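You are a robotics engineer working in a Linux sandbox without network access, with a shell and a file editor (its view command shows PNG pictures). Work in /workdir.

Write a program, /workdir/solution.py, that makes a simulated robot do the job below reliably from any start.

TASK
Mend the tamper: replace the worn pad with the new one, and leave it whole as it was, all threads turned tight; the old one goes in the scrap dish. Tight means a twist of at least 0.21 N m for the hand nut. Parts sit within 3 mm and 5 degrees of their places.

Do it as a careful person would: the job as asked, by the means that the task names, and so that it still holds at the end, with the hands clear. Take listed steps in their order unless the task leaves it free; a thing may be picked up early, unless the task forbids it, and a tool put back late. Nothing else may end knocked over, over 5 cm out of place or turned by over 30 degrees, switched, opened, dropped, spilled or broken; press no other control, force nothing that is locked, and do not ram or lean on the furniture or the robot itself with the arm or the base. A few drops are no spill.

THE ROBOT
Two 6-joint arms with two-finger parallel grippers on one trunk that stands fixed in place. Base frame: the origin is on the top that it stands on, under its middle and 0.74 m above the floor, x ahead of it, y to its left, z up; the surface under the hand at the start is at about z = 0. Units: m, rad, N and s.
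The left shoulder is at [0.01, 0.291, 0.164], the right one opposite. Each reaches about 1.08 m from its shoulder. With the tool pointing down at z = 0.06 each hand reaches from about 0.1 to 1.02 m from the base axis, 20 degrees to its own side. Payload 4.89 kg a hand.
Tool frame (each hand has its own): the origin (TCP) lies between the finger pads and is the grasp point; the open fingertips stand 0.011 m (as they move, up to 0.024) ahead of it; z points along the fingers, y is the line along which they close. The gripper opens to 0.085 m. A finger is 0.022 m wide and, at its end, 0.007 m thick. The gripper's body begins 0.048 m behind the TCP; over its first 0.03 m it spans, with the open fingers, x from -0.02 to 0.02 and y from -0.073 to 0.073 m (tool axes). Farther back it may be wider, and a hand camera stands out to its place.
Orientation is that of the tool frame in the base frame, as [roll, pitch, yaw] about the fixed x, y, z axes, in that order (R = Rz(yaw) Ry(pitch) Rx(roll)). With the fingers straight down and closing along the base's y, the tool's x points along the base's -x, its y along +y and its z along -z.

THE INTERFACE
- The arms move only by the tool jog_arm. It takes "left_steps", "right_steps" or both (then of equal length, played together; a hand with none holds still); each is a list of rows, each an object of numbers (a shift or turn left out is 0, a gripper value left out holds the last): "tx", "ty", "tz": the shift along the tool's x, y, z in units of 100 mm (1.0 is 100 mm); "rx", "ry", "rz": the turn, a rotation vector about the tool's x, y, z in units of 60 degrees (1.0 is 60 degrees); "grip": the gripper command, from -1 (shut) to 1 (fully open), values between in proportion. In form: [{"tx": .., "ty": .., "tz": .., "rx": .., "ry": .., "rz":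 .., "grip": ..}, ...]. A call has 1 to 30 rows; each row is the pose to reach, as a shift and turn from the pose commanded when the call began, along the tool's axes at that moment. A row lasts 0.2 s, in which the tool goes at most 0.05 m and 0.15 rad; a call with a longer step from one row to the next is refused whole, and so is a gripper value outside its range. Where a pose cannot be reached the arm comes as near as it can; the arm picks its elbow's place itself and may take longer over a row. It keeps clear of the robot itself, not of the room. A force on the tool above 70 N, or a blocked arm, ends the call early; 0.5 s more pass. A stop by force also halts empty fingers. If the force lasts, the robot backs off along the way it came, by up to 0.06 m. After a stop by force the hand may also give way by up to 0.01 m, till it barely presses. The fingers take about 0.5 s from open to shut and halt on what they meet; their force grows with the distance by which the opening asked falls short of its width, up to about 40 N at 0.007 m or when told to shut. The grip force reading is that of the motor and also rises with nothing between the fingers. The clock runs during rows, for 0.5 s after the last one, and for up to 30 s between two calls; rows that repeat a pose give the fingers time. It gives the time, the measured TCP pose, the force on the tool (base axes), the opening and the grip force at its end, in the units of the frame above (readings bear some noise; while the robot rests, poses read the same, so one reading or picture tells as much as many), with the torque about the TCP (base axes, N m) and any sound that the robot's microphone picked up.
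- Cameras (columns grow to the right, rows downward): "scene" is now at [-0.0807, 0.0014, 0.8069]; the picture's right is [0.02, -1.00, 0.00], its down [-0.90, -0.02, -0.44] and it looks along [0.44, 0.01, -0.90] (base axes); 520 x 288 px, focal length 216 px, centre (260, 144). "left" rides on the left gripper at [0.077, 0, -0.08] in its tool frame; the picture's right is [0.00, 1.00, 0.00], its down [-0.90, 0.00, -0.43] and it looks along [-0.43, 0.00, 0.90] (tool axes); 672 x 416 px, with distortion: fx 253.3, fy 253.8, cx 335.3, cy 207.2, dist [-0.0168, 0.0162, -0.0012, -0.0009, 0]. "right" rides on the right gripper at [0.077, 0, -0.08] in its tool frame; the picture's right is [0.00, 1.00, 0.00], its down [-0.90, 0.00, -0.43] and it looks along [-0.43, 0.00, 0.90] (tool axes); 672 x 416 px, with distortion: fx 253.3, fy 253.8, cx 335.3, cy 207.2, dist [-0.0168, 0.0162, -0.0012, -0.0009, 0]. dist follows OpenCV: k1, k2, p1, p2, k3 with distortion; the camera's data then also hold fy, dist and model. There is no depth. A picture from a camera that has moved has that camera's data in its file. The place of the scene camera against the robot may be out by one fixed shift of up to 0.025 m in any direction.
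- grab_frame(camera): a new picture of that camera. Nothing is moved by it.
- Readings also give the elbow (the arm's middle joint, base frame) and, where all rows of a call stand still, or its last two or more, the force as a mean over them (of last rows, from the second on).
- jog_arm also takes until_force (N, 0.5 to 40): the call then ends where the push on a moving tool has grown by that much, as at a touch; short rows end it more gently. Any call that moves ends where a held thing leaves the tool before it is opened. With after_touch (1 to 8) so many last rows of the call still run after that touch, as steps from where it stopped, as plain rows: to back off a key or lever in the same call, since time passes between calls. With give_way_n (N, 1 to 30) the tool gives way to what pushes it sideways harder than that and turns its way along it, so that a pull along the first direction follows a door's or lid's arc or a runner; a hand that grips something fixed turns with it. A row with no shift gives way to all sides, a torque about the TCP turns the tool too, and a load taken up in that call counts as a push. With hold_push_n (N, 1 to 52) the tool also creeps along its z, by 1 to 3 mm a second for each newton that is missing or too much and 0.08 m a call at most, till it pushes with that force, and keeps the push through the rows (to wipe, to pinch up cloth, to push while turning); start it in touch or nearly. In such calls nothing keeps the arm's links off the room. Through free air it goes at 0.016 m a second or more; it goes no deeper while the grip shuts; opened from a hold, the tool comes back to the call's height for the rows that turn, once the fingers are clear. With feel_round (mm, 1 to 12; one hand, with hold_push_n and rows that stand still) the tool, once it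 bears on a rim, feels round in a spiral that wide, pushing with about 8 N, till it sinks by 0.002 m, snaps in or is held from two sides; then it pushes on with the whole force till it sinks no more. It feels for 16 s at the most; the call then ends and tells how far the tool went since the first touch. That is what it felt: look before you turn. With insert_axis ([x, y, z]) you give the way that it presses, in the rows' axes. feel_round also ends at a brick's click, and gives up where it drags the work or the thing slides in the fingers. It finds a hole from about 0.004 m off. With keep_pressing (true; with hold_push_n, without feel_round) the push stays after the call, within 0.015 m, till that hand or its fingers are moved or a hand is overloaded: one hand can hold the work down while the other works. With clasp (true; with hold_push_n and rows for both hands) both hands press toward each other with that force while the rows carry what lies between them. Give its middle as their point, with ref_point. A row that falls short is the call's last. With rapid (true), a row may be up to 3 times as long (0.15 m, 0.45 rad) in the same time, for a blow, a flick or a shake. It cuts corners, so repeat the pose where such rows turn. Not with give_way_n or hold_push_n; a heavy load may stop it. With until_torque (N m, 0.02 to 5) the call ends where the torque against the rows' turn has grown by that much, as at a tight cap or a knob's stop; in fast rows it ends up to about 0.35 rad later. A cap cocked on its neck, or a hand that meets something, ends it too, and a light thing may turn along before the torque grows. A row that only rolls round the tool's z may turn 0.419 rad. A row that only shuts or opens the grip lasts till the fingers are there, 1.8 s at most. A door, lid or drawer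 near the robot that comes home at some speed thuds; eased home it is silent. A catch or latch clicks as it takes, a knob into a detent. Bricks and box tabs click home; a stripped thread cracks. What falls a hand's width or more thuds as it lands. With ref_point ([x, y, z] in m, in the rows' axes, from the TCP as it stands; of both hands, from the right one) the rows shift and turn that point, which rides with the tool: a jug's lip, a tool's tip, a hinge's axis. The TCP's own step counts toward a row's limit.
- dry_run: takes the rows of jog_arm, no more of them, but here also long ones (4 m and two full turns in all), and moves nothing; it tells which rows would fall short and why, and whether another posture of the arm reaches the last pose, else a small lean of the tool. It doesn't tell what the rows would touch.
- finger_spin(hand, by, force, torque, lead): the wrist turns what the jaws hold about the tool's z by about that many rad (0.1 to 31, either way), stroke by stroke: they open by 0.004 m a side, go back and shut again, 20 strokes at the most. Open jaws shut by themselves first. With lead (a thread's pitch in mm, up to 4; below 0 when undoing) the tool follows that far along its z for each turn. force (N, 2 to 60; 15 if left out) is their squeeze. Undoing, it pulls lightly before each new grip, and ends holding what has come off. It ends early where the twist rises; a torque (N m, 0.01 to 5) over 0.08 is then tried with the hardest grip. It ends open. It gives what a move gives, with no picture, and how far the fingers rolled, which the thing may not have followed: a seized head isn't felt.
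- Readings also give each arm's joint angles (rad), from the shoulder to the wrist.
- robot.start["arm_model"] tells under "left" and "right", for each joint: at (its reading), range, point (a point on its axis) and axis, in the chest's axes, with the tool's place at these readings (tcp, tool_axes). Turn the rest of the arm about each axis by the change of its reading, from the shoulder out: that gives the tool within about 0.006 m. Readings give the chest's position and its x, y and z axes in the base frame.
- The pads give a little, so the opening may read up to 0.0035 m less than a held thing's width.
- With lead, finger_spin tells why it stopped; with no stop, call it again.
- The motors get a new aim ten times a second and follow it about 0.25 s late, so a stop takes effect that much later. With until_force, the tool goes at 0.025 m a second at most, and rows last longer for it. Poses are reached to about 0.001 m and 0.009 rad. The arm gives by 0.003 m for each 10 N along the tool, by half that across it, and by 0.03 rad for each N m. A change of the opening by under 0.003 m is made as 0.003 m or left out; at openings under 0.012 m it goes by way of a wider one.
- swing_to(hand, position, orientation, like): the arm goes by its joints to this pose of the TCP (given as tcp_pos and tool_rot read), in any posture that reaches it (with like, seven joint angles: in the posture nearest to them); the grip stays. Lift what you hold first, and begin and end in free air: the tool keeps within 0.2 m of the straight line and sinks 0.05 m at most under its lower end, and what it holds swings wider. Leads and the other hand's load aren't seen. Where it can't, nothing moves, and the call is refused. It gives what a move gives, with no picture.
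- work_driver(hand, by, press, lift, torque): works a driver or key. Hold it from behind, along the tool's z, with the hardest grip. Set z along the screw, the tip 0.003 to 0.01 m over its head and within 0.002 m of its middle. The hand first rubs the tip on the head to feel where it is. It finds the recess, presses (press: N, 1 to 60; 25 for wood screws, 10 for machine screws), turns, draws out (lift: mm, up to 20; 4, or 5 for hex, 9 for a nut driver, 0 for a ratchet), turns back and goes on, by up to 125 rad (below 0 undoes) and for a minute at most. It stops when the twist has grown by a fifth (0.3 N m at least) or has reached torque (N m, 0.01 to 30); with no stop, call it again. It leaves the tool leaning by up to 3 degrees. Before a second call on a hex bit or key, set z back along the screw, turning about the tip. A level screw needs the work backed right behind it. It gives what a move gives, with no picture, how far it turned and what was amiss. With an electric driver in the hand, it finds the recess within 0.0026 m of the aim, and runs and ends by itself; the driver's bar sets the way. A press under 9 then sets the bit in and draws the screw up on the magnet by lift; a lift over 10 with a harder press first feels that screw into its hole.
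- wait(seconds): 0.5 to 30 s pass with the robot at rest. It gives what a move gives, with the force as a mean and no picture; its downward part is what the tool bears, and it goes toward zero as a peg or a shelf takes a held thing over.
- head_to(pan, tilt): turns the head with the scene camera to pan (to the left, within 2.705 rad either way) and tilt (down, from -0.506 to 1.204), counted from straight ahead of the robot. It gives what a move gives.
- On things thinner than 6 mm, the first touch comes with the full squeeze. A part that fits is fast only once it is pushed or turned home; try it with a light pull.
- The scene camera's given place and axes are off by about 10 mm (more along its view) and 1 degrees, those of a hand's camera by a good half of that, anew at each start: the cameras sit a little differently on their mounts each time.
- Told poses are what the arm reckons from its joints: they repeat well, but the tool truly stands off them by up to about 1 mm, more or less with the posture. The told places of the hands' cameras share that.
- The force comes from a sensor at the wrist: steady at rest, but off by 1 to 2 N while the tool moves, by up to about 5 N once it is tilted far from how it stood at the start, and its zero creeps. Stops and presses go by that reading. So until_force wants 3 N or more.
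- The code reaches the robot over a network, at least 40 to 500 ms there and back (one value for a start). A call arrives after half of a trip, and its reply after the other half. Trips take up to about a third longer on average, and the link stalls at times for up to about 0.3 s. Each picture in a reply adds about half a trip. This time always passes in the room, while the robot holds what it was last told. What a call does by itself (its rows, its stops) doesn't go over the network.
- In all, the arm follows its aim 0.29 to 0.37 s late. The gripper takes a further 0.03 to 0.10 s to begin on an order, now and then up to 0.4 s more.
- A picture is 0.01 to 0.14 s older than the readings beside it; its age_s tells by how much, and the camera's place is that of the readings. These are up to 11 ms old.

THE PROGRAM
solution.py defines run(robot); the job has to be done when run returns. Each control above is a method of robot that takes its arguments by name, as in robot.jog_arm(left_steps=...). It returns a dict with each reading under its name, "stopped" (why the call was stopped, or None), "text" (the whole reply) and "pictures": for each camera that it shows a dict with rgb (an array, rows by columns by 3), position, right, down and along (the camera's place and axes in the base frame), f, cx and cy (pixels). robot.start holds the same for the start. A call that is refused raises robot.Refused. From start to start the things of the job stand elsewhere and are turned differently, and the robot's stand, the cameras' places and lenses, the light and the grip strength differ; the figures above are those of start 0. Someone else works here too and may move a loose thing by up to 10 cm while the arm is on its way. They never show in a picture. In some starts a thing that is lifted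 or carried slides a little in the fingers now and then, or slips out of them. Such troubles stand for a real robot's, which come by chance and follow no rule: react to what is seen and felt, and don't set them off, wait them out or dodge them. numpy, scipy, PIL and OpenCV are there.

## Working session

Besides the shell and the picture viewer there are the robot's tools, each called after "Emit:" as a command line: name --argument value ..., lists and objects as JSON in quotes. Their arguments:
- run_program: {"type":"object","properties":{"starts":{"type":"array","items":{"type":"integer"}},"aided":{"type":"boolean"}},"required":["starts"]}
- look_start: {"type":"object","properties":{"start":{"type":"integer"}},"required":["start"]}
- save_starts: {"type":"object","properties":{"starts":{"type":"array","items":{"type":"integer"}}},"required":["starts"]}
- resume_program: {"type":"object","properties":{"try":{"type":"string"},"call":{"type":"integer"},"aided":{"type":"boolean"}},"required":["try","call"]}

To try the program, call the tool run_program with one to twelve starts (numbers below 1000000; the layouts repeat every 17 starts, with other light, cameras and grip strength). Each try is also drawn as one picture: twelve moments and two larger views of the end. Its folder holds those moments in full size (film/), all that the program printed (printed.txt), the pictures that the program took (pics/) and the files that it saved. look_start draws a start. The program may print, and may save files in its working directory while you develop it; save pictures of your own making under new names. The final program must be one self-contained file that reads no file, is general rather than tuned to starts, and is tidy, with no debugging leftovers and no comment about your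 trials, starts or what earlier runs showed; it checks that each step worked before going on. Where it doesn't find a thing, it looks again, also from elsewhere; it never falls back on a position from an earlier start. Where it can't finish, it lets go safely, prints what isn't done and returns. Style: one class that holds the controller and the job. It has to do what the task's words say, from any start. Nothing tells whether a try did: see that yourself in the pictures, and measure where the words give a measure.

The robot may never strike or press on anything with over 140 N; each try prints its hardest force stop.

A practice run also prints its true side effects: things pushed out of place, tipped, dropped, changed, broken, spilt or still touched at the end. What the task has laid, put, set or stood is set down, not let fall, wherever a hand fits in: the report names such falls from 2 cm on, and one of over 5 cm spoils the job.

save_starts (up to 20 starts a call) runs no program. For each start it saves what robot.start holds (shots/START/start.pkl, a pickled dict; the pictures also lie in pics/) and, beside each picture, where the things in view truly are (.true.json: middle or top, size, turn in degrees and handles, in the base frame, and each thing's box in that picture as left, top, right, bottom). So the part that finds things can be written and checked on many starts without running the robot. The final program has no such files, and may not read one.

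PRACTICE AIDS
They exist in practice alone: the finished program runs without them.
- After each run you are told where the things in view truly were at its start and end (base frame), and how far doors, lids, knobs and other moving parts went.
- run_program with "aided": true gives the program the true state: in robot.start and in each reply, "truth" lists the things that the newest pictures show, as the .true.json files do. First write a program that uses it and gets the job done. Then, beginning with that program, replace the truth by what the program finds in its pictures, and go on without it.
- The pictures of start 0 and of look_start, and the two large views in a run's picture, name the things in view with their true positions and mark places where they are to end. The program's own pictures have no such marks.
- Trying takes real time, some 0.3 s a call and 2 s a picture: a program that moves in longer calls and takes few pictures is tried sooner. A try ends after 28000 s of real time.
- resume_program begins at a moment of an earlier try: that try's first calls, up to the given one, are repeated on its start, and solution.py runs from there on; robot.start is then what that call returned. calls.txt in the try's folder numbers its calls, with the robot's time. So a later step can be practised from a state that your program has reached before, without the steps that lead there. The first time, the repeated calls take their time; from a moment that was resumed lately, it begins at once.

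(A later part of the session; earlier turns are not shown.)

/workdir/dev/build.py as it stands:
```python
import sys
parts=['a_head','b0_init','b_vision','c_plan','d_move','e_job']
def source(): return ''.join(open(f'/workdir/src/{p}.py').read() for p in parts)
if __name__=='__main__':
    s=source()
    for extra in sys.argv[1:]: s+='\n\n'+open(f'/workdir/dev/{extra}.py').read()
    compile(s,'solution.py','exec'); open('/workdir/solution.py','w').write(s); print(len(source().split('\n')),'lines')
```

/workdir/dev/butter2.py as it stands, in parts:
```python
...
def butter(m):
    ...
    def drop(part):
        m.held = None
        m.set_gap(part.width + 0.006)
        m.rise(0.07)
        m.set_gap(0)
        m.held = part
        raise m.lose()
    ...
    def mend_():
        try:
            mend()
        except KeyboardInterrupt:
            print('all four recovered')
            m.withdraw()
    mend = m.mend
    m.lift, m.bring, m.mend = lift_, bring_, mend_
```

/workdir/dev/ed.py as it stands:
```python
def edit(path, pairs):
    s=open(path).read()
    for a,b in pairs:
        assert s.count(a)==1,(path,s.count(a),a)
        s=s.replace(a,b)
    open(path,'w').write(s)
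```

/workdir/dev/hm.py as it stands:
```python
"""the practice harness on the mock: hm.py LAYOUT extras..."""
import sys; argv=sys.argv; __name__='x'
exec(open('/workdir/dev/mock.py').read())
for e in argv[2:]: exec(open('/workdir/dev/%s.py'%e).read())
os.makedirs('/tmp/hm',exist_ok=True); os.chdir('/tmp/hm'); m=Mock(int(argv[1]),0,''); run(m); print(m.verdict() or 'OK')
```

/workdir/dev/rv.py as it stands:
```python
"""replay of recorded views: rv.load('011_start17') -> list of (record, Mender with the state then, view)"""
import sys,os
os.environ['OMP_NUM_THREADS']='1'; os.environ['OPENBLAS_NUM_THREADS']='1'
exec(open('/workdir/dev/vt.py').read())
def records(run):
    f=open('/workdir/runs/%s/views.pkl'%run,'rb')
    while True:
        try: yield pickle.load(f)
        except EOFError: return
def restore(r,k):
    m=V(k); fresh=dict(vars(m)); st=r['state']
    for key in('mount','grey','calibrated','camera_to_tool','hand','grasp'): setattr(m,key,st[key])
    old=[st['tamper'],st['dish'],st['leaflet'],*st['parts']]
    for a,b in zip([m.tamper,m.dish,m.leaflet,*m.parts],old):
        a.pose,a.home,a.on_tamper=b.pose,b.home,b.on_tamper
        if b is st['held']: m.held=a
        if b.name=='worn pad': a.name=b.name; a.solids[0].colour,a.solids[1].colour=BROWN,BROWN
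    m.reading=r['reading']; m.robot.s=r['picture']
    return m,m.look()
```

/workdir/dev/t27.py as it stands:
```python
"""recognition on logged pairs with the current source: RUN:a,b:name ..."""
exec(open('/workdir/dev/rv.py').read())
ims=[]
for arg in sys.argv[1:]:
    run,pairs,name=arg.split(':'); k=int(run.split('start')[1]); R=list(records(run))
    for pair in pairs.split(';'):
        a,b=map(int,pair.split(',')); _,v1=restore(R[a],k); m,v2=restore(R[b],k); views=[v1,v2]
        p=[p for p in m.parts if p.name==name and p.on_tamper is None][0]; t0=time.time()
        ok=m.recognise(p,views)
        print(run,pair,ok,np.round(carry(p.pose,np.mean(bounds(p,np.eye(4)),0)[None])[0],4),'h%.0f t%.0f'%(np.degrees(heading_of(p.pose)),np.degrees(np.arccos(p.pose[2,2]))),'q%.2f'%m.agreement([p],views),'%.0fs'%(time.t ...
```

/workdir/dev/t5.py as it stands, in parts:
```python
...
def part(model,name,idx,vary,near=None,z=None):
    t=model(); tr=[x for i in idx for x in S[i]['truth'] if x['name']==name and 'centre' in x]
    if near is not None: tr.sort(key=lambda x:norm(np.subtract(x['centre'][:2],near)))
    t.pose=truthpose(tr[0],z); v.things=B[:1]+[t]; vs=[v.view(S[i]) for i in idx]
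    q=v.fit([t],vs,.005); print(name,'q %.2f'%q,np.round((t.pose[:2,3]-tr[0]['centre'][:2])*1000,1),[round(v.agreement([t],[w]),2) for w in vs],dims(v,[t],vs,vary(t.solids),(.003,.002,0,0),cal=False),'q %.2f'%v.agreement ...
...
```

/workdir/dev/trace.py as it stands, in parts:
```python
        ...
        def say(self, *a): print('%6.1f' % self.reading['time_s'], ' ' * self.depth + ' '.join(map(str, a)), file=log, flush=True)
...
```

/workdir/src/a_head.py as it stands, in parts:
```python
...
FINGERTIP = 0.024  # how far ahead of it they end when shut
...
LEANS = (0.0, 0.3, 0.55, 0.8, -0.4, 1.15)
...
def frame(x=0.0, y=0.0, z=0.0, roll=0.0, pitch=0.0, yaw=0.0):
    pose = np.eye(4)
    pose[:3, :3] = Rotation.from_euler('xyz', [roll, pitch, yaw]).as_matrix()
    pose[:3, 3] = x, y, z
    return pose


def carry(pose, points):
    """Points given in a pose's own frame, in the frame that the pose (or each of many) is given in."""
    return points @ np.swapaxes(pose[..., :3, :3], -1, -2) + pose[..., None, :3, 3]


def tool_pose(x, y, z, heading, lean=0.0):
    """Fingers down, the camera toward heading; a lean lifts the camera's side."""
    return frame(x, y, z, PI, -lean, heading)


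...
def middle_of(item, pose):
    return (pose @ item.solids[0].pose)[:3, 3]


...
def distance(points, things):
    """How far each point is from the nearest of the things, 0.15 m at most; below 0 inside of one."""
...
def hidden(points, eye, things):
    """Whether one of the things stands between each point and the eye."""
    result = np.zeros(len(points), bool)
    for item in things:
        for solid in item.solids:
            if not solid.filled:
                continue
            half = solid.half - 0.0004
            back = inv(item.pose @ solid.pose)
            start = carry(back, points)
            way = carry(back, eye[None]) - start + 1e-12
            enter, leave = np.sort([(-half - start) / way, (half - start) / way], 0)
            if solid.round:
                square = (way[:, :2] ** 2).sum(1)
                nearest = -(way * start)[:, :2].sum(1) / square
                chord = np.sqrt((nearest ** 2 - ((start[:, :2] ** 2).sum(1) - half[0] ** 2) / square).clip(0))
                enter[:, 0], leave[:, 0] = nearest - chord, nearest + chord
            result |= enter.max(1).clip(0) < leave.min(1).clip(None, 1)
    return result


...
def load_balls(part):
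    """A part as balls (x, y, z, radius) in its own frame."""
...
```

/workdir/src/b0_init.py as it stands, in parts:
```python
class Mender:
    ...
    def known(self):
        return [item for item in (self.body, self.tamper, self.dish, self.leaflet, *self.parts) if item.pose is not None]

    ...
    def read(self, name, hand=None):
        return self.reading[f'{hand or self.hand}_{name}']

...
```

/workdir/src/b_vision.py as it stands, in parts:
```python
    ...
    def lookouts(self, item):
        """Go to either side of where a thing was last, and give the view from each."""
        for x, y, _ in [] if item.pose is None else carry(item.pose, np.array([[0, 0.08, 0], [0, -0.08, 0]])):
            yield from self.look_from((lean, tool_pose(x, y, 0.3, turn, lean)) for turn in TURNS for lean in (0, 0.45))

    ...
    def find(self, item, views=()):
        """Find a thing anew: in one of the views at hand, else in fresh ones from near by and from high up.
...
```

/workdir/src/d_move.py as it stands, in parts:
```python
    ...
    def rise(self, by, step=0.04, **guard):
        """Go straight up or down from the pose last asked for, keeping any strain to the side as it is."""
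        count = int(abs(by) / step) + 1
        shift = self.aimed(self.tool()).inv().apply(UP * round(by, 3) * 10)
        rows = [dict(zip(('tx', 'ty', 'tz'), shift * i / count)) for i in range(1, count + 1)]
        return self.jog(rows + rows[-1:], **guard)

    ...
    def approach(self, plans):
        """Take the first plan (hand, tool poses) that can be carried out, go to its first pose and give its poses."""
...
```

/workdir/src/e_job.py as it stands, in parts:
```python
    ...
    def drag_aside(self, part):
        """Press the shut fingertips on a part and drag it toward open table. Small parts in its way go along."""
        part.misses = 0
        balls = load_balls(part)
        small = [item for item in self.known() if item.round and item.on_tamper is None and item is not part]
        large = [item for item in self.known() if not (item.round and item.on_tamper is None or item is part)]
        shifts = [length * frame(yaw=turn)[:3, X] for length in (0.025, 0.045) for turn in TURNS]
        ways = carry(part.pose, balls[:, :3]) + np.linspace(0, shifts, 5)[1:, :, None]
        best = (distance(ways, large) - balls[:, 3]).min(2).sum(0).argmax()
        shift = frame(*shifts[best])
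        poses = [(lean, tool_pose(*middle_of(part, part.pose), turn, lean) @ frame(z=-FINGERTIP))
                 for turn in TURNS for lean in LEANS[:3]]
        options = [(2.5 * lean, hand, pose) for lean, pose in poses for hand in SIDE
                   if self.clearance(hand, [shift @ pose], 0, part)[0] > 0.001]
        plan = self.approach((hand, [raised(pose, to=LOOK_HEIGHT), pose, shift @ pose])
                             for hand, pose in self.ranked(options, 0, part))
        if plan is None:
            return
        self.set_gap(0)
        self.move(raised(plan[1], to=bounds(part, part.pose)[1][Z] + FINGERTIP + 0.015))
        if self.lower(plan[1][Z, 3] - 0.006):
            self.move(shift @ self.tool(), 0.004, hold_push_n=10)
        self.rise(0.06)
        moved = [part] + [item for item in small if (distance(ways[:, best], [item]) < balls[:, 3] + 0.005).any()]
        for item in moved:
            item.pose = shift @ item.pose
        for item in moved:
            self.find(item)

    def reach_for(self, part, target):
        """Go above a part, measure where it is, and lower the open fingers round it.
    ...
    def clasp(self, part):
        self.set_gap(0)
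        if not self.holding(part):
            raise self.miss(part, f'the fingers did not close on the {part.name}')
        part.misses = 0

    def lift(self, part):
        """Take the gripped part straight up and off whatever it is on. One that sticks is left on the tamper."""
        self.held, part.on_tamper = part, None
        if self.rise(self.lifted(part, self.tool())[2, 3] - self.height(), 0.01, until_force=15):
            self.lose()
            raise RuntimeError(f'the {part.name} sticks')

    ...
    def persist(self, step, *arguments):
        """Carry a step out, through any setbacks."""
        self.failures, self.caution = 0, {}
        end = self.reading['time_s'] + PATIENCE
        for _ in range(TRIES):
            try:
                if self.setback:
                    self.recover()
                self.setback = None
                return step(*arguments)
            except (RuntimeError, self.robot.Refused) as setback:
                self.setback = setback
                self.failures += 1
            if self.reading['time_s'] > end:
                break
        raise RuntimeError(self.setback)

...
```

```bash
cd /workdir; pgrep -fa "mock|hm.py"; grep -n "find(scrap\|find(tamper\|find(leaflet\|find(new" /tmp/hm/log.txt | head -8 | cut -c1-160; sed -n '420,470p' /tmp/hm/log.txt | grep -v "in_reach\|approach\|LOOK" | cut -c1-170; cat dev/mock.py
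```

```text
8:  10.3  find(tamper, [view])
10:  10.3  find(tamper, [view]) -> None <0.4171 0.0789 0.0000 h-91.1 t0.0>
67:  59.7  find(leaflet, [13])
70:  59.7  find(leaflet, [13]) -> None <0.6598 0.1880 0.0005 h-92.0 t0.0>
133: 121.4  find(scrap dish, [view view])
135: 121.4  find(scrap dish, [view view]) -> None <0.2650 -0.0950 0.0000 h-107.0 t0.0>
136: 121.4  find(new pad, [view view])
138: 121.4  find(new pad, [view view]) -> None <0.2698 0.1701 0.0000 h-0.0 t0.0>
 469.7    .. -> [<0.2077 0.0982 0.3000 h-60.0 t0.0>] left <0.2080 0.0980 0.3000 h-60.0 t0.0> F [0, 0, 0.0] T 0 g 0.085
 474.0    .. -> [<0.3504 0.0258 0.3000 h30.0 t0.0>] left <0.3500 0.0260 0.3000 h30.0 t0.0> F [0, 0, 0.0] T 0 g 0.085
 474.0    recognise(hand nut, [view view]) -> False <0.2791 0.0620 0.0256 h63.1 t59.0>
 476.9    .. -> [<0.5400 0.0000 0.3800 h-0.0 t25.8>] left <0.5400 -0.0000 0.3800 h0.0 t26.0> F [0, 0, 0.0] T 0 g 0.085
 476.9    recognise(hand nut, [view view]) -> True <0.2919 0.0755 0.0148 h-159.5 t90.0>
 480.6    .. -> [<0.3199 0.0005 0.3000 h60.0 t0.0>] left <0.3200 0.0010 0.3000 h60.0 t0.0> F [0, 0, 0.0] T 0 g 0.085
 484.1    .. -> [<0.2639 0.1504 0.3000 h120.0 t0.0>] left <0.2640 0.1500 0.3000 h120.0 t0.0> F [0, 0, 0.0] T 0 g 0.085
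 484.1    recognise(hand nut, [view view]) -> False <0.2919 0.0755 0.0148 h-159.5 t90.0>
 484.1     park()
 493.0    .. -> [<0.4200 -0.2000 0.3800 h-0.0 t25.8>] right <0.4200 -0.2000 0.3800 h0.0 t26.0> F [0, 0, 0.0] T 0 g 0.0
 493.0    recognise(hand nut, [view view]) -> False <0.2919 0.0755 0.0148 h-159.5 t90.0>
 493.0     park()
 500.5    .. -> [<0.5200 0.4000 0.3800 h-0.0 t25.8>] left <0.5200 0.4000 0.3800 h0.0 t26.0> F [0, 0, 0.0] T 0 g 0.085
 500.5    recognise(hand nut, [view view]) -> True <0.4038 -0.1460 0.0132 h154.4 t0.1>
 505.8    .. -> [<0.3692 -0.2182 0.3000 h-120.0 t0.0>] left <0.3690 -0.2180 0.3000 h-120.0 t0.0> F [0, 0, 0.0] T 0 g 0.085
 505.8     park()
 514.9    .. -> [<0.4384 -0.0739 0.3000 h0.0 t0.0>] right <0.4380 -0.0740 0.3000 h0.0 t0.0> F [0, 0, 0.0] T 0 g 0.0
"""offline mock of the robot: kinematic, with a ray-cast picture. python3 dev/mock.py LAYOUT [seed] [trouble]"""
import sys,pickle,time,copy,os,traceback
os.environ['OMP_NUM_THREADS']='1'; os.environ['OPENBLAS_NUM_THREADS']='1'
sys.path.insert(0,'/workdir/dev')
import build
open('/tmp/sol_%d.py'%os.getpid(),'w').write(build.source())
exec(compile(build.source(),'/tmp/sol_%d.py'%os.getpid(),'exec'))
cv2.setNumThreads(1)
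LAY=pickle.load(open('/workdir/dev/layouts.pkl','rb'))
TABLE=np.array([125,125,128.])
PAINT={'tamper':[(35,35,40),(40,80,160),(150,150,155)],'hand nut':[(200,40,40)]*2+[(110,110,115)],'spacer':[(200,165,50)]+[(40,30,10)],
 'pad':[(215,212,205),(100,98,92),(170,168,160)],'worn pad':[(130,90,58),(100,68,40),(130,78,35)],'top bar':[(195,195,200),(110,110,114),(40,40,40)],
 'guide bar':[(215,180,50),(60,55,50)],'scrap dish':[(190,45,40)],'leaflet':[(205,198,180)],'robot':[(35,35,40)]}
PAINT['new pad']=PAINT['pad']
REST={'hand nut':[.77,PI/2,PI],'spacer':[PI/2],'worn pad':[PI/2,1.93],'new pad':[PI/2,1.93]}
class Mock:
    class Refused(Exception): pass
    def __init__(s,k,seed=0,trouble=''):
        s.rng=np.random.default_rng(seed*100+k); s.trouble=trouble
        s.start=pickle.load(open('/workdir/shots/%d/start.pkl'%k,'rb'))
        s.w=w=Mender(s); g=lambda n:[t for t in LAY[k] if t['name']==n]
        tp=lambda t:frame(*t['centre'][:2],yaw=np.radians(t['yaw']))
        w.put(w.tamper,tp(g('setting plate')[0])); w.leaflet.pose=tp(g('tamper leaflet')[0])
        w.new_pad.pose=tp([t for t in g('pad') if t['centre'][2]<.04][0])
        w.dish.pose=tp(g('scrap dish')[0]) if g('scrap dish') else frame(.3,-.25)
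        w.pads[2].name='worn pad'; w.new_pad.home=w.pads[2].home
        for n in w.nuts: n.turns=0.
        s.tool={h:w.tool(h) for h in SIDE}; s.gap={h:.085 for h in SIDE}; s.held={h:None for h in SIDE}; s.grasp={}; s.force=0.
        s.mount={h:frame(*s.rng.normal(0,.005,3),*s.rng.normal(0,.007,3)) for h in SIDE}
        s.t=0.; s.calls=0; s.pics=0; s.notes=[]; s.rays={}; s.frames=[]
    def note(s,*a):
        m=' '.join(map(str,a))
        if not s.notes or s.notes[-1]!=m: s.notes.append(m); print('   [mock %.0f]'%s.t,m,flush=True)
    def reply(s,stopped=None):
        r=dict(stopped=stopped,text='',time_s=s.t,pictures={})
        for h in SIDE:
            r[h+'_tcp_pos']=list(np.round(s.tool[h][:3,3],4)); r[h+'_tool_rot']=list(np.round(Rotation.from_matrix(s.tool[h][:3,:3]).as_euler('xyz'),3))
            if getattr(s.held[h],'turns',9)<6.5: r[h+'_tcp_pos'][2]=round(s.held[h].pose[2,3]+s.z0,4)
            r[h+'_finger_gap']=s.gap[h]; r[h+'_wrist_force']=[0,0,s.force]; r[h+'_ft_torque']=[0,0,-max(.04-getattr(s.held[h],'turns',9),0)*5]; r[h+'_finger_force']=0
        return r
    def reachable(s,h,a,b):
        A=s.w.arm(h,np.array([a,b])); wrist=b[:3,3]-.242*b[:3,2]
        return abs(A.roll[1])<3.054 and abs(A.roll[1]-A.roll[0])<PI and norm((wrist-s.w.shoulder[h])[:2])>.19
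    def poses(s,h,rows):
        if not 1<=len(rows)<=30: raise s.Refused('1 to 30 rows')
        out=[]
        for r in rows:
            d=np.eye(4); d[:3,3]=[r.get(k,0)/10 for k in('tx','ty','tz')]; d[:3,:3]=Rotation.from_rotvec([r.get(k,0)*PI/3 for k in('rx','ry','rz')]).as_matrix()
            p=s.tool[h]@d; e=np.round(Rotation.from_matrix(p[:3,:3]).as_euler('xyz')*360/PI)*PI/360
            out.append(frame(*np.round(p[:3,3],3),*e))
        return out
    def dry_run(s,left_steps=None,right_steps=None):
        h='left' if left_steps else 'right'; P=[s.tool[h]]+s.poses(h,left_steps or right_steps); s.t+=.3
        return dict(text='every row is in reach' if all(s.reachable(h,a,b) for a,b in zip(P,P[1:])) else 'row would fall short')
    def support(s,p):
        """lowest z of the part's origin where it is now"""
        w=s.w; loc=inv(w.tamper.pose)@p.pose
        if p.pose[2,2]<.95: return resting(p,np.arccos(p.pose[2,2]),.004*(abs(inv(w.dish.pose)@p.pose)[:2,3]<(.07,.055)).all())[2,3] if p.round else 0,None
        homes=[q.home for q in w.parts if q.home is not None and q.name.split()[-1]==p.name.split()[-1] and (q is p or q.on_tamper is None)]
        for hm in homes:
            ends=np.array([[0,0,0.]]) if p.round else np.array([[-.135,0,0],[.135,0,0]])
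            off=min(norm((carry(loc,ends*sg)-carry(hm,ends))[:,:2],axis=1).max() for sg in(1,-1))
            if off<.0022: return hm[2,3]+(.008 if 'nut' in p.name else 0),hm
            if off<.012: return (.022 if 'pad' in p.name else STUD_TOP),None
        d=inv(w.dish.pose)@p.pose
        if abs(d[0,3])<.06 and abs(d[1,3])<.045: return .004,None
        return 0.,None
    def release(s,h,slip=False):
        p=s.held[h]; s.held[h]=None
        if getattr(p,'turns',9)<6.5: return
        z,hm=s.support(p); fall=p.pose[2,3]-z
        if fall>.02: s.note('FALL' if not slip else 'slip',p.name,round(fall,3))
        if hm is not None: p.on_tamper=raised(hm,z-hm[2,3]); s.w.put(s.w.tamper,s.w.tamper.pose); return
        if slip:
            tilt=s.rng.choice(REST.get(p.name,[0])) if s.rng.random()<(.95 if 'p' in s.trouble else .4) else 0; O=[t for t in s.w.known() if t is not p]; hd=heading_of(p.pose)
            pts=np.vstack([carry(so.pose,so.corners) for so in p.solids if so.filled]+[np.array([[x,y,0] for x in np.linspace(-1,1,61) for y in(-1,-.5,0,.5,1)])*(p.solids[0].half*[1,1,0] if not p.round else .005)])
            def drop(P):
                z=np.arange(.13,-.002,-.0005); c=carry(P,pts); c=c[None]+z[:,None,None]*UP; ok=(np.minimum(distance(c,O),c[...,2])>-1e-6).all(1); return z[max(np.append(ok,False).argmin()-1,0)]
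            for _ in range(200):
                base=frame(*(s.tool[h][:2,3]+s.rng.normal(0,.01+_*.001,2)),yaw=hd+s.rng.normal(0,.1 if not p.round else 3))
                if p.round:
                    P=base@resting(p,tilt); z=drop(P); p.pose=raised(P,0)*1; p.pose[2,3]+=max(z,0)
                    if z<.001 or all(distance(np.array([[base[0,3]+dx,base[1,3]+dy,z-.001]]),O)[0]<0 for dx,dy in((.006,0),(-.006,0),(0,.006),(0,-.006))): break
                else:
                    c=[base@resting(p,t) for t in np.linspace(-.4,.4,17)]; c=[frame(z=max(drop(P),0))@P for P in c]; p.pose=min(c,key=lambda P:P[2,3])
                    if p.pose[2,3]<.065 or _>5: break
            s.note('lands',np.round(p.pose[:3,3],3),round(p.pose[2,2],2)); return
        if z>.01 and upright(p): s.note('LEFT ON TOP',p.name)
        rest=min([resting(p,t) for t in [0]+REST.get(p.name,[])],key=lambda r:abs(r[2,2]-p.pose[2,2])); hd=heading_of(p.pose) if abs(rest[2,2])>.95 else np.arctan2(p.pose[1,2],p.pose[0,2])
        if rest[2,2]<.95: p.pose=frame(*np.mean(bounds(p,p.pose),0))
        p.pose=frame(*p.pose[:2,3],z if rest[2,2]>.95 else 0,yaw=hd)@rest
    def grip(s,h,gap):
        p=s.held[h]
        if p is not None:
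            if gap>p.width: s.release(h); s.gap[h]=gap
            return
        for p in s.w.parts:
            loc=inv(s.tool[h])@p.pose; c=carry(loc,p.pinch*UP[None])[0]
            if not p.round: c[0]=0 if abs(c[0])<.14 and abs(p.pose[2,1])<.5 else 1
            if p.rim and abs(loc[1,2])>.8:
                c=carry(loc,np.array([[0,0,.0093]]))[0]
                if gap<.0187<s.gap[h] and abs(c[0])<.015 and abs(c[1])<(s.gap[h]-.0187)/2+.004 and .01<c[2]<.043:
                    s.gap[h]=.0185; s.held[h]=p; s.grasp[h]=frame(y=-c[1])@loc; s.note('by the rim'); return
                continue
            if gap<p.width<s.gap[h]+.001 and abs(c[0])<.011 and abs(c[1])<(s.gap[h]-p.width)/2+.002 and -.012<c[2]<.026:
                s.gap[h]=p.width; s.held[h]=p
                if getattr(p,'turns',9)>=6.5: loc=frame(y=-c[1])@loc; p.on_tamper=None
                s.grasp[h]=loc; s.z0=s.tool[h][2,3]-p.pose[2,3]; return
        s.gap[h]=gap
    def jog_arm(s,left_steps=None,right_steps=None,until_force=None,until_torque=None,hold_push_n=None,feel_round=None,insert_axis=None,**kw):
        h='left' if left_steps else 'right'; rows=left_steps or right_steps; P=s.poses(h,rows); s.calls+=1; s.t+=.8; w=s.w
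        prev=np.zeros(6)
        for a,b,r in zip([s.tool[h]]+P,P,rows):
            d=inv(a)@b; rv=Rotation.from_matrix(d[:3,:3]).as_rotvec()
            if norm(d[:3,3])>.0505 or norm(rv)>(.43 if norm(rv[:2])<.02 else .152): raise s.Refused('step too long %.3f %.3f'%(norm(d[:3,3]),norm(rv)))
        if feel_round and s.held[h] is not None:
            p=s.held[h]; s.t+=5; keep=p.pose
            for dx,dy in sorted(product(range(-4,5),repeat=2),key=norm):
                p.pose=frame(dx/1000,dy/1000)@keep
                if s.support(p)[1] is not None: s.tool[h]=frame(dx/1000,dy/1000,-.003)@s.tool[h]; s.note('felt',dx,dy); break
            p.pose=s.tool[h]@s.grasp[h]; return s.reply('felt')
        if hold_push_n and s.held[h] is None:
            tip=(s.tool[h]@frame(z=.024))[:3,3]; q=min(w.parts,key=lambda q:distance(tip,[q])); d=(P[-1]-s.tool[h])[:2,3]
            s.note('dragged',q.name,np.round(d,3)); q.pose=frame(*d)@q.pose; s.tool[h]=P[-1]
            if not q.round: q.pose=frame(*q.pose[:2,3],yaw=heading_of(q.pose))
            return s.reply()
        for b,r in zip(P,rows):
            a=s.tool[h]; s.t+=.2
            if not s.reachable(h,a,b): s.note('FELL SHORT'); break
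            if 'grip' in r: s.grip(h,(r['grip']+1)*.0425); s.t+=.5
            p=s.held[h]; s.tool[h]=b; s.force=0.
            if p is not None:
                turn=heading_of(inv(a)@b)
                if 'nut' in p.name and p.turns>=6.5 and turn>.01:
                    z,hm=s.support(p)
                    if hm is not None and p.pose[2,3]<z+.0015: p.turns=6.499; p.home=hm; s.z0=a[2,3]-z
                if getattr(p,'turns',9)<6.5:
                    p.turns=max(p.turns-turn/2/PI,-.08); p.on_tamper=raised(p.home,max(p.turns,0)*.00125); w.put(w.tamper,w.tamper.pose)
                    s.force=-2750*(b[2,3]-s.z0-p.pose[2,3])
                    if abs(s.force)>25: s.note('NUT FORCE',round(s.force))
                    if p.turns>=6.5: p.on_tamper=None; s.grasp[h]=inv(b)@p.pose
                    if until_force and abs(s.force)>until_force: return s.reply('force')
                    if until_torque and turn>0 and (.04-p.turns)*5>until_torque: return s.reply('torque')
                    continue
                p.pose=b@s.grasp[h]; z,hm=s.support(p)
                if p.pose[2,3]<z-.0012 and a[2,3]>b[2,3]:
                    s.pressed=True
                    s.tool[h]=raised(b,z-.001-p.pose[2,3]); p.pose=s.tool[h]@s.grasp[h]; s.force=5.
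                    if not until_force: s.note('PRESSED',p.name)
                    return s.reply('force')
                if p.pose[2,3]>z+.01 and not np.allclose(a,b):
                    if 's' in s.trouble and s.rng.random()<.004 or 'p' in s.trouble and not hasattr(s,'fell') and norm((b-a)[:2,3])>.008 and s.rng.random()<.2:
                        s.fell=True
                        s.release(h,True); s.gap[h]=0.; p=None
                    elif 'l' in s.trouble and s.rng.random()<.004:
                        s.grasp[h]=frame(z=PINCH)@frame(s.rng.normal(0,.003),0,abs(s.rng.normal(0,.003)),pitch=s.rng.normal(0,.06))@frame(z=-PINCH)@s.grasp[h]; s.note('slide',p.name)
            elif 'm' in s.trouble and s.rng.random()<.01 and b[2,3]>.18:
                q=min([q for q in w.parts+[w.dish] if q.on_tamper is None and q.name!='worn pad'],key=lambda q:norm(q.pose[:2,3]-b[:2,3])); keep=q.pose
                if q is not w.dish or w.pads[2].on_tamper is not None:
                  for _ in range(50):
                    an=s.rng.random()*7; q.pose=frame(*(s.rng.uniform(.03,.1)*np.array([np.cos(an),np.sin(an)])))@keep@frame(yaw=s.rng.normal(0,.2)*(keep[2,2]>.95)); bl=load_balls(q)
                    if (distance(carry(q.pose,bl[:,:3]),[t for t in w.known() if t is not q])-bl[:,3]).min()>.01: s.note('moved',q.name,np.round(q.pose[:2,3]-keep[:2,3],3)); break
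                  else: q.pose=keep
            B=gripper_balls(s.gap[h]); C=carry(b,B[:,:3]); R=B[:,3]; A=w.arm(h,b[None])
            for t in w.known():
                if t is p: continue
                d=(distance(C,[t])-R).min()
                if t is not w.body: d=min(d,(distance(A.centres[0],[t])-A.radii).min())
                if p is not None and (t.on_tamper is None and t not in(w.tamper,w.dish) or norm((inv(w.tamper.pose)@p.pose)[1,3])>.004 and t is not w.dish):
                    L=load_balls(p); d=min(d,(distance(carry(p.pose,L[:,:3]),[t])-L[:,3]).min())
                if d<-.003:
                    s.note('HIT' if s.gap[h] else 'touch',t.name)
                    if until_force: return s.reply('force')
        return s.reply()
    def grab_frame(s,camera):
        h=camera; pic=dict(s.start['pictures'][h]); told=s.tool[h]@inv(s.w.camera_to_tool[h]); s.t+=.4; s.pics+=1
        pic.update(position=told[:3,3],right=told[:3,0],down=told[:3,1],along=told[:3,2])
        cam=told@s.mount[h]; H,W=pic['rgb'].shape[:2]; K=np.array([[pic['f'],0,pic['cx']],[0,pic['fy'],pic['cy']],[0,0,1]]); S=2
        if h not in s.rays:
            u=(np.stack(np.meshgrid(np.arange(W*S),np.arange(H*S)),-1)+.5)/S-.5
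            s.rays[h]=np.dstack([cv2.undistortPoints(u.reshape(-1,1,2),K,np.array(pic['dist'],float)).reshape(H*S,W*S,2),np.ones((H*S,W*S))]).astype(np.float32)
        D=s.rays[h]@cam[:3,:3].T.astype(np.float32); o=cam[:3,3]
        with np.errstate(all='ignore'):
            zb=np.where(D[...,2]<-1e-3,-o[2]/D[...,2],9).astype(np.float32); im=np.empty(D.shape,np.float32); im[:]=TABLE
            im[(o[1]+zb*D[...,1]<-.55)|(o[0]+zb*D[...,0]>.85)]=(170,120,60)
            view=Record(told=told,mount=s.mount[h],dist=pic['dist'],focal=(pic['f'],pic['fy']),centre=(pic['cx'],pic['cy']))
            g=s.gap[h]; tip=.024-.013*(g/.085)**2.2
            F=Record(name='robot',pose=s.tool[h],solids=[box(.021,.007,tip-.04,tip,at=frame(y=sd*(g/2+.0035))) for sd in(-1,1)]+[box(.022,.02,tip-.08,tip-.036,at=frame(y=sd*(g/2+.016))) for sd in(-1,1)])
            for t in s.w.known()+[F]:
                for i,so in enumerate(t.solids):
                    col=PAINT[t.name][min(i,len(PAINT[t.name])-1)]
                    if t.name=='scrap dish' and i==0: continue
                    if t.name=='new pad' and i==1 and not upright(t): col=(205,203,197)
                    T=t.pose@so.pose; px=project(view,carry(T,so.corners))*S
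                    if np.isnan(px).all(): continue
                    x0,y0,x1,y1=(0,0,W*S,H*S) if np.isnan(px).any() else (*(px.min(0)-8).clip(0,9999).astype(int),*(px.max(0)+8).clip(0,9999).astype(int))
                    d=D[y0:y1,x0:x1]@T[:3,:3].astype(np.float32)
                    if d.size==0: continue
                    q=(T[:3,:3].T@(o-T[:3,3])).astype(np.float32); hf=(so.half+[0,0,1e-4 if so.half[2]==0 else 3e-5 if so.half[2]<1e-4 else 0]).astype(np.float32)
                    t1,t2=(-hf-q)/d,(hf-q)/d; lo,hi=np.minimum(t1,t2),np.maximum(t1,t2)
                    if so.round:
                        a=d[...,0]**2+d[...,1]**2; b=d[...,0]*q[0]+d[...,1]*q[1]; r=np.sqrt(b*b-a*(q[0]**2+q[1]**2-hf[0]**2))
                        n,f=np.maximum((-b-r)/a,lo[...,2]),np.minimum((-b+r)/a,hi[...,2])
                    else: n,f=np.maximum(np.maximum(lo[...,0],lo[...,1]),lo[...,2]),np.minimum(np.minimum(hi[...,0],hi[...,1]),hi[...,2])
                    m=(n<=f)&(n>0)&(n<zb[y0:y1,x0:x1]); zb[y0:y1,x0:x1][m]=n[m]; im[y0:y1,x0:x1][m]=col
        im=cv2.GaussianBlur(cv2.resize(im,(W,H),interpolation=cv2.INTER_AREA),(3,3),.6)
        pic['rgb']=(im+s.rng.normal(0,1.5,im.shape)).clip(0,255).astype(np.uint8); s.frames=s.frames[-5:]+[pic['rgb']]
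        r=s.reply(); r['pictures']={h:pic}; return r
    def verdict(s):
        w=s.w; bad=[p.name for p in w.parts if p.name!='worn pad' and p.on_tamper is None]+['loose nut' for n in w.nuts if n.turns>0]
        if norm((inv(w.dish.pose)@w.pads[2].pose)[:2,3])>.06: bad.append('worn not in dish')
        return bad+[n for n in s.notes if n[:2].isupper()]
if __name__=='__main__':
    exec(open('/workdir/dev/trace.py').read())
    for k in sys.argv[1].split(','):
        t0=time.time(); m=Mock(int(k),int(sys.argv[2]) if len(sys.argv)>2 else 0,sys.argv[3] if len(sys.argv)>3 else '')
        log=open('/tmp/mock_%s.log'%k,'w'); M=traced(m,log)
        try: M.mend()
        except Exception: traceback.print_exc(limit=-4)
        print('LAYOUT',k,m.verdict() or 'OK','sim %.0f s, %d calls, %d pics, real %.0f s'%(m.t,m.calls,m.pics,time.time()-t0),'setbacks',M.setbacks,flush=True)
        from PIL import Image
        Image.fromarray(np.vstack([np.hstack(m.frames[:2]),np.hstack(m.frames[2:4]),np.hstack(m.frames[4:6])])[::-1,::-1]).save('/workdir/v/mock.png')
```

```bash
cd /workdir; cat > /tmp/e1.py <<'EOF'
exec(open('dev/ed.py').read())
edit('src/e_job.py',[('''        """Press the shut fingertips on a part and drag it toward open table. Small parts in its way go along."""
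        part.misses = 0
        balls = load_balls(part)
        small = [item for item in self.known() if item.round and item.on_tamper is None and item is not part]
        large = [item for item in self.known() if not (item.round and item.on_tamper is None or item is part)]
        shifts = [length * frame(yaw=turn)[:3, X] for length in (0.025, 0.045) for turn in TURNS]
        ways = carry(part.pose, balls[:, :3]) + np.linspace(0, shifts, 5)[1:, :, None]
        best = (distance(ways, large) - balls[:, 3]).min(2).sum(0).argmax()
        shift = frame(*shifts[best])
        poses = [(lean, tool_pose(*middle_of(part, part.pose), turn, lean) @ frame(z=-FINGERTIP))
                 for turn in TURNS for lean in LEANS[:3]]
''','''        """Press the shut fingertips on a part and drag it to where they have more room, brushing little on the way."""
        part.misses = 0
        balls, middle = load_balls(part), middle_of(part, part.pose)
        others = [item for item in self.known() if item is not part]
        shifts = np.array([length * frame(yaw=turn)[:3, X] for length in (0.02, 0.035, 0.05) for turn in TURNS])
        ways = carry(part.pose, balls[:, :3]) + np.linspace(0, shifts, 5)[1:, :, None]
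        brushing = (balls[:, 3] - distance(ways, others)).clip(0).max(2).sum(0)
        best = (distance(middle + shifts, others).clip(None, 0.065) - brushing - 0.1 * norm(shifts, axis=1)).argmax()
        shift = frame(*shifts[best])
        poses = [(lean, tool_pose(*middle, turn, lean) @ frame(z=-FINGERTIP)) for turn in TURNS for lean in LEANS[:3]]
'''),
('''0.004, hold_push_n=10)
        self.rise(0.06)
        moved = [part] + [item for item in small if (distance(ways[:, best], [item]) < balls[:, 3] + 0.005).any()]
        for item in moved:
            item.pose = shift @ item.pose
        for item in moved:
            self.find(item)
''','''0.004, hold_push_n=12)
        self.rise(0.06)
        part.pose = shift @ part.pose
        self.find(part)
'''),
("except (RuntimeError, self.robot.Refused) as setback:","except (RuntimeError, ValueError, self.robot.Refused) as setback:"),
])
EOF
python3 /tmp/e1.py; python3 dev/build.py; cat /tmp/m0.txt
```

```text
1403 lines
   [mock 226] slip hand nut 0.098
   [mock 226] lands [0.247 0.116 0.021] -1.0
   [mock 294] touch tamper
```

```bash
cd /workdir; cat > /tmp/e1.py <<'EOF'
exec(open('dev/ed.py').read())
edit('src/e_job.py',[('''        part.pose = shift @ part.pose
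        self.find(part)
''','''        moved = [item for item in self.parts
                 if item.on_tamper is None and (distance(ways[:, best], [item]) < balls[:, 3]).any()]
        for item in moved:
            item.pose = shift @ item.pose
        for item in moved:
            self.find(item)
''')])
EOF
python3 /tmp/e1.py; grep -v "in_reach\|approach\|LOOK" /tmp/mock_12.log | sed -n '/slipped/,$p' | cut -c1-170 | head -90
```

```text
(no output)
```

```bash
cd /workdir; ls -la /tmp/mock_12.log; grep -v "in_reach\|approach" /tmp/mock_12.log | tail -60 | cut -c1-170; cat dev/trace.py
```

```text
-rw-r--r-- 1 agent agent 18793 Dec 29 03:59 /tmp/mock_12.log
 210.5   holds_fast() -> True right <0.3630 0.2430 0.1361 h-136.5 t0.0> F [0, 0, np.float64(-7.882378472222226)] T 0 g 0.03
 212.0   set_gap(0.04) -> None right <0.3630 0.2430 0.1390 h-136.5 t0.0> F [0, 0, 0.0] T 0 g 0.04
 215.8   roll(5.698, 0.003) -> False right <0.3630 0.2430 0.1360 h-103.0 t0.0> F [0, 0, 0.0] T 0 g 0.04
 217.3   set_gap(0) -> None right <0.3630 0.2430 0.1360 h-103.0 t0.0> F [0, 0, np.float64(-0.0)] T 0 g 0.03
 221.1   roll(-5.7, -0.001134, 0.41) -> False right <0.3630 0.2430 0.1370 h-136.5 t0.0> F [0, 0, 0.0] T 0 g 0.03
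 222.3   holds_fast() -> False right <0.3630 0.2430 0.1400 h-136.5 t0.0> F [0, 0, 0.0] T 0 g 0.03
 222.3  lift(hand nut)
 223.9   rise(0.022, 0.01, until_force=15) -> False right <0.3630 0.2430 0.1620 h-136.5 t0.0> F [0, 0, 0.0] T 0 g 0.03
 223.9  lay_down(None)
 223.9   carry_to(None)
 226.8 recover()
 228.3  set_gap(0.04) -> None right <0.1880 0.0000 0.0860 h-136.5 t0.0> F [0, 0, 0.0] T 0 g 0.04
 231.1  rise(0.084, 0.01, until_force=30) -> False right <0.1880 0.0000 0.1700 h-136.5 t0.0> F [0, 0, 0.0] T 0 g 0.04
 231.1 bring(hand nut, None)
 231.1  reach_for(hand nut, None)
 233.2   .. -> [<0.1880 0.0000 0.2400 h-163.0 t0.0> <0.1880 0.0000 0.0260 h-163.0 t0.0>] right <0.1880 0.0000 0.2400 h-163.0 t0.0> F [0, 0, 0.0] T 0 g 0.04
 234.7   set_gap(0.048) -> None right <0.1880 0.0000 0.2400 h-163.0 t0.0> F [0, 0, 0.0] T 0 g 0.048
 234.7   refine(hand nut, [view]) -> 0 <0.1880 0.0000 0.0000 h-106.5 t0.0>
 234.7   find(hand nut, [])
 237.0    .. -> [<0.2647 -0.0227 0.3000 h-180.0 t0.0>] right <0.2650 -0.0230 0.3000 h-180.0 t0.0> F [0, 0, 0.0] T 0 g 0.048
 239.7    .. -> [<0.1113 0.0227 0.3000 h-180.0 t0.0>] right <0.1110 0.0230 0.3000 h-180.0 t0.0> F [0, 0, 0.0] T 0 g 0.048
 239.7    recognise(hand nut, [view view]) -> False <0.1880 0.0000 0.0000 h-106.5 t0.0>
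 247.4    .. -> [<0.3200 0.0000 0.3800 h-0.0 t25.8>] right <0.3200 0.0000 0.3800 h0.0 t26.0> F [0, 0, 0.0] T 0 g 0.048
 247.4    recognise(hand nut, [view view]) -> False <0.1880 0.0000 0.0000 h-106.5 t0.0>
 247.4     park()
 255.1    .. -> [<0.4200 0.2000 0.3800 h-0.0 t25.8>] left <0.4200 0.2000 0.3800 h0.0 t26.0> F [0, 0, 0.0] T 0 g 0.085
 255.1    recognise(hand nut, [view view]) -> False <0.1880 0.0000 0.0000 h-106.5 t0.0>
 255.1     park()
 262.6    .. -> [<0.4200 -0.2000 0.3800 h-0.0 t25.8>] right <0.4200 -0.2000 0.3800 h0.0 t26.0> F [0, 0, 0.0] T 0 g 0.048
 262.6    recognise(hand nut, [view view]) -> False <0.1880 0.0000 0.0000 h-106.5 t0.0>
 265.5    .. -> [<0.5400 0.0000 0.3800 h-0.0 t25.8>] right <0.5400 -0.0000 0.3800 h0.0 t26.0> F [0, 0, 0.0] T 0 g 0.048
 265.5    recognise(hand nut, [view view]) -> False <0.1880 0.0000 0.0000 h-106.5 t0.0>
 265.5     park()
 273.0    .. -> [<0.5200 0.4000 0.3800 h-0.0 t25.8>] left <0.5200 0.4000 0.3800 h0.0 t26.0> F [0, 0, 0.0] T 0 g 0.085
 273.0    recognise(hand nut, [view view]) -> False <0.1880 0.0000 0.0000 h-106.5 t0.0>
 273.0     park()
 280.5    .. -> [<0.5200 -0.4000 0.3800 h-0.0 t25.8>] right <0.5200 -0.4000 0.3800 h0.0 t26.0> F [0, 0, 0.0] T 0 g 0.048
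 280.5    recognise(hand nut, [view view]) -> False <0.1880 0.0000 0.0000 h-106.5 t0.0>
 280.5   find(hand nut, []) -> None <0.3625 0.2431 0.1100 h-73.0 t0.0>
 285.6   .. -> [<0.3625 0.2431 0.2400 h-103.0 t0.0> <0.3625 0.2431 0.1360 h-103.0 t0.0>] right <0.3630 0.2430 0.2400 h-103.0 t0.0> F [0, 0, 0.0] T 0 g 0.048
 287.1   set_gap(0.048) -> None right <0.3630 0.2430 0.2400 h-103.0 t0.0> F [0, 0, 0.0] T 0 g 0.048
 287.1   refine(tamper, [view]) -> 0.4358 <0.4020 0.1140 0.0000 h-73.0 t0.0>
 288.9   move(<0.3625 0.2431 0.1620 h-103.0 t0.0>) -> False right <0.3630 0.2430 0.1620 h-103.0 t0.0> F [0, 0, 0.0] T 0 g 0.048
 288.9   refine(tamper, [view view], 0.002) -> 0.409 <0.4020 0.1140 0.0000 h-73.0 t0.0>
 290.5   settle(<0.3625 0.2431 0.1620 h-103.0 t0.0>) -> None right <0.3630 0.2430 0.1620 h-103.0 t0.0> F [0, 0, 0.0] T 0 g 0.048
 292.1   rise(-0.026, 0.01, until_force=8) -> False right <0.3630 0.2430 0.1360 h-103.0 t0.0> F [0, 0, 0.0] T 0 g 0.048
 293.6  set_gap(0) -> None right <0.3630 0.2430 0.1360 h-103.0 t0.0> F [0, 0, 0.0] T 0 g 0.0
 293.6  !! bring(hand nut, None) RuntimeError('the fingers did not close on the hand nut')
 293.6 recover()
 295.1  set_gap(0.04) -> None right <0.3630 0.2430 0.1360 h-103.0 t0.0> F [0, 0, 0.0] T 0 g 0.04
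 296.9  rise(0.034, 0.01, until_force=30) -> False right <0.3630 0.2430 0.1700 h-103.0 t0.0> F [0, 0, 0.0] T 0 g 0.04
 296.9 bring(hand nut, None)
 296.9  reach_for(hand nut, None)
 300.8   .. -> [<0.3625 0.2431 0.2400 h-13.0 t0.0> <0.3625 0.2431 0.1360 h-13.0 t0.0>] right <0.3630 0.2430 0.2400 h-13.0 t0.0> F [0, 0, 0.0] T 0 g 0.04
 302.3   set_gap(0.048) -> None right <0.3630 0.2430 0.2400 h-13.0 t0.0> F [0, 0, 0.0] T 0 g 0.048
 302.3   refine(hand nut, [view]) -> 0.1535 <0.3625 0.2431 0.1100 h-73.0 t0.0>
 302.3   find(hand nut, [])
 302.3     park()
 311.4    .. -> [<0.4390 0.2665 0.3000 h0.0 t0.0>] left <0.4390 0.2670 0.3000 h0.0 t0.0> F [0, 0, 0.0] T 0 g 0.085
 314.1    .. -> [<0.2860 0.2197 0.3000 h30.0 t0.0>] left <0.2860 0.2200 0.3000 h30.0 t0.0> F [0, 0, 0.0] T 0 g 0.085
def traced(robot, log):
    """A Mender that writes its steps to a log."""
    def short(a):
        if isinstance(a, Record): return getattr(a, 'name', 'view')
        if isinstance(a, np.ndarray) and a.shape == (4, 4):
            return '<%.4f %.4f %.4f h%.1f t%.1f>' % (*a[:3, 3], np.degrees(heading_of(a)), np.degrees(np.arccos(min(abs(a[2, 2]), 1))))
        if isinstance(a, (float, np.floating)): return '%.4g' % a
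        if isinstance(a, (list, tuple)): return '[%d]' % len(a) if len(a) > 2 else '[%s]' % ' '.join(map(short, a))
        return str(a)[:24]
    class Traced(Mender):
        depth = 0
        setbacks = []
        def say(self, *a): print('%6.1f' % self.reading['time_s'], ' ' * self.depth + ' '.join(map(str, a)), file=log, flush=True)
    def wrap(name):
        inner = getattr(Mender, name)
        brief = name in ('refine', 'recognise', 'in_reach', 'holds_fast', 'roll', 'rise', 'set_gap', 'settle', 'move', 'agreement')
        def method(self, *a, **kw):
            head = '%s(%s)' % (name, ', '.join([*map(short, a), *('%s=%s' % (k, short(v)) for k, v in kw.items())]))
            quiet = getattr(self, 'quiet', False)
            if not brief and not quiet: self.say(head)
            self.depth += 1; self.quiet = quiet or brief
            try:
                out = inner(self, *a, **kw)
            except Exception as e:
                if not hasattr(e, 'seen'):
                    e.seen = True; self.say('!!', head, repr(e)); self.setbacks.append('%.0f %s' % (self.reading['time_s'], str(e)[:70]))
                raise
            finally:
                self.depth -= 1; self.quiet = quiet
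            if quiet: return out
            if name in ('refine', 'recognise', 'find'): self.say(head, '->', short(out), short(a[0].pose))
            elif name in ('roll', 'rise', 'set_gap', 'settle', 'move', 'approach', 'holds_fast'):
                self.say(head if brief else '..', '->', short(out), self.hand, short(self.tool()) if self.hand else '', *(('F', self.read('wrist_force'), 'T', self.read('ft_torque')[2], 'g', self.read('finger_gap')) if self.hand else ()))
            elif brief: self.say(head, '->', short(out))
            return out
        setattr(Traced, name, method)
    for name in ('survey calibrate find refine recognise approach in_reach park bring pick reach_for lift carry_to lay_down put_on press_home unscrew screw_on '
                 'holds_fast roll rise set_gap settle move recover withdraw worn_pad check_dish tighten').split():
        if hasattr(Mender, name): wrap(name)
    Traced.setbacks = []
    return Traced(robot)
```

```bash
cd /workdir; pkill -f mock.py; pkill -f hm.py; python3 dev/build.py; timeout 400 python3 -m cProfile -s cumtime dev/t27.py "020_start90:33,34:hand nut" "020_start90:73,74:new pad" 2>&1 | head -48 | cut -c1-150
```

```text
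1407 lines
020_start90 33,34 True [0.4296 0.0238 0.0085] h-0 t0 q0.91 7s [([0.455, -0.026, 0.009], 180)]
020_start90 73,74 True [0.2393 0.1048 0.022 ] h177 t90 q0.56 76s []
         75034011 function calls (74990481 primitive calls) in 84.290 seconds

   Ordered by: cumulative time

   ncalls  tottime  percall  cumtime  percall filename:lineno(function)
    522/1    0.005    0.000   84.291   84.291 {built-in method builtins.exec}
        1    0.022    0.022   84.291   84.291 t27.py:1(<module>)
        2    0.008    0.004   83.263   41.631 solution.py:617(recognise)
      585    0.008    0.000   57.745    0.099 solution.py:590(refine)
      585    0.098    0.000   57.730    0.099 solution.py:547(fit)
     2925    0.034    0.000   31.685    0.011 _util.py:684(inner)
     2925    0.137    0.000   31.644    0.011 least_squares.py:266(least_squares)
    25240    8.749    0.000   28.986    0.001 solution.py:234(hidden)
     2925    0.021    0.000   27.671    0.009 trf.py:113(trf)
     2925    0.486    0.000   27.634    0.009 trf.py:415(trf_no_bounds)
     7024    0.548    0.000   25.502    0.004 solution.py:525(trace)
      588    0.004    0.000   25.381    0.043 solution.py:601(guesses)
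      649    0.011    0.000   25.358    0.039 solution.py:612(<genexpr>)
   142337    0.163    0.000   22.736    0.000 _differentiable_functions.py:413(__call__)
   142337    0.091    0.000   22.455    0.000 least_squares.py:262(__call__)
   142337    1.498    0.000   22.365    0.000 solution.py:560(misses)
     8775    0.016    0.000   21.308    0.002 solution.py:567(<genexpr>)
    26301    0.368    0.000   21.303    0.001 _numdiff.py:278(approx_derivative)
     8046    0.078    0.000   19.623    0.002 solution.py:280(plausible)
    26301    0.414    0.000   19.525    0.001 _numdiff.py:663(_dense_difference)
    26301    0.039    0.000   19.383    0.001 _differentiable_functions.py:739(jac)
    26301    0.056    0.000   19.180    0.001 _differentiable_functions.py:702(_update_jac)
    23376    0.123    0.000   19.080    0.001 _differentiable_functions.py:438(__call__)
   115103    0.271    0.000   18.827    0.000 _numdiff.py:871(__call__)
     7024    0.505    0.000   17.642    0.003 solution.py:510(in_sight)
   325901    8.020    0.000   14.502    0.000 solution.py:301(project)
     6429    0.063    0.000   13.008    0.002 solution.py:325(coloured)
   952503    3.768    0.000    8.466    0.000 _linalg.py:557(inv)
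  2743806    8.127    0.000    8.127    0.000 {method 'reduce' of 'numpy.ufunc' objects}
  1605698    5.351    0.000    7.166    0.000 solution.py:66(carry)
   145262    1.068    0.000    7.132    0.000 solution.py:555(changes)
    11471    2.243    0.000    5.912    0.001 solution.py:214(distance)
     8085    0.018    0.000    5.854    0.001 solution.py:611(<genexpr>)
     1866    1.537    0.001    5.835    0.003 solution.py:369(likely_poses)
  1075739    2.265    0.000    5.804    0.000 _linalg.py:2623(norm)
   308970    3.447    0.000    5.001    0.000 solution.py:59(frame)
    53535    0.039    0.000    4.901    0.000 _differentiable_functions.py:696(_update_fun)
   460260    0.343    0.000    4.639    0.000 fromnumeric.py:968(sort)
    27234    0.030    0.000    4.616    0.000 _differentiable_functions.py:732(fun)
      587    0.029    0.000    4.371    0.007 solution.py:574(agreement)
   460260    3.715    0.000    3.715    0.000 {method 'sort' of 'numpy.ndarray' objects}
```

```bash
cd /workdir; cat > /tmp/e1.py <<'EOF'
exec(open('dev/ed.py').read())
edit('src/a_head.py',[('''    result = np.zeros(len(points), bool)
    for item in things:
        for solid in item.solids:
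            if not solid.filled:
                continue
            half = solid.half - 0.0004
            back = inv(item.pose @ solid.pose)
''','''    result = np.zeros(len(points), bool)
    rays = (points - eye) / norm(points - eye, axis=1, keepdims=True)
    for item in things:
        for solid in item.solids:
            pose = item.pose @ solid.pose
            offset = pose[:3, 3] - eye
            if not solid.filled or (rays @ offset).max(initial=0) ** 2 < offset @ offset - solid.half @ solid.half:
                continue
            half, back = solid.half - 0.0004, inv(pose)
''')])
edit('dev/butter2.py',[('''            print('all four recovered')
''','''            print('all four recovered')
            try:
                nut = m.nuts[0]
                m.reach_for(nut, None); m.clasp(nut); m.lift(nut)
                where = m.dish.pose @ frame(rng.uniform(-0.03, 0.03), rng.uniform(-0.02, 0.02), 0.1)
                if m.approach((m.hand, [where @ frame(yaw=t) @ frame(pitch=rng.uniform(0, 0.4)) @ inv(m.grasp)]) for t in TURNS):
                    try:
                        drop(nut)
                    except RuntimeError:
                        m.say('DROP nut dish'); list(m.lookouts(nut))
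            except RuntimeError as e:
                print('nut drop', e)
''')])
EOF
python3 /tmp/e1.py; python3 dev/build.py; (timeout 300 python3 dev/mock.py 4 5 > /tmp/m0.txt 2>&1 &); timeout 500 python3 dev/hm.py 6 trace butter2 tail 2>&1 | tail -30;  cat /tmp/m0.txt; grep "DROP\|!!" /tmp/hm/log.txt | cut -c1-150
```

```text
1409 lines
   [mock 384] FALL top bar 0.04
   [mock 416] touch top bar
   [mock 417] dragged top bar [0.043 0.025]
   [mock 540] FALL guide bar 0.035
   [mock 609] FALL worn pad 0.094
   [mock 628] HIT tamper
Stopped: the worn pad sticks. Not done: put the worn pad in the scrap dish, fit the new pad, build the tamper up.
t=769 10 setbacks
['new pad', 'guide bar', 'spacer', 'spacer', 'top bar', 'hand nut', 'hand nut', 'loose nut', 'loose nut', 'worn not in dish', 'FALL top bar 0.04', 'FALL guide bar 0.035', 'FALL worn pad 0.094', 'HIT tamper']
The tamper is mended.
LAYOUT 4 OK sim 935 s, 367 calls, 68 pics, real 37 s setbacks []
 383.0  DROP top bar near
 387.4  !! bring(top bar, None) RuntimeError('the top bar slipped out of the fingers')
 539.0  DROP guide bar roll
 543.4  !! bring(guide bar, None) RuntimeError('the guide bar slipped out of the fingers')
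 608.1  DROP worn pad edge
 612.5  !! bring(worn pad, scrap dish) RuntimeError('the worn pad slipped out of the fingers')
 628.5   !! lift(worn pad) RuntimeError('the worn pad sticks')
 653.7   !! lift(worn pad) RuntimeError('the worn pad sticks')
 672.5   !! lift(worn pad) RuntimeError('the worn pad sticks')
 696.7   !! lift(worn pad) RuntimeError('the worn pad sticks')
 715.5   !! lift(worn pad) RuntimeError('the worn pad sticks')
 734.3   !! lift(worn pad) RuntimeError('the worn pad sticks')
 759.5   !! lift(worn pad) RuntimeError('the worn pad sticks')
```

```bash
cd /workdir; cp -r src dev/src_021; python3 dev/build.py trace butter2 tail; (nohup sh -c 'for i in $(seq 1 60); do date; ps -eo pcpu,etime,args --sort=-pcpu | head -5 | cut -c1-120; sleep 240; done' > /tmp/mon.txt 2>&1 &)
```

```text
1409 lines
```

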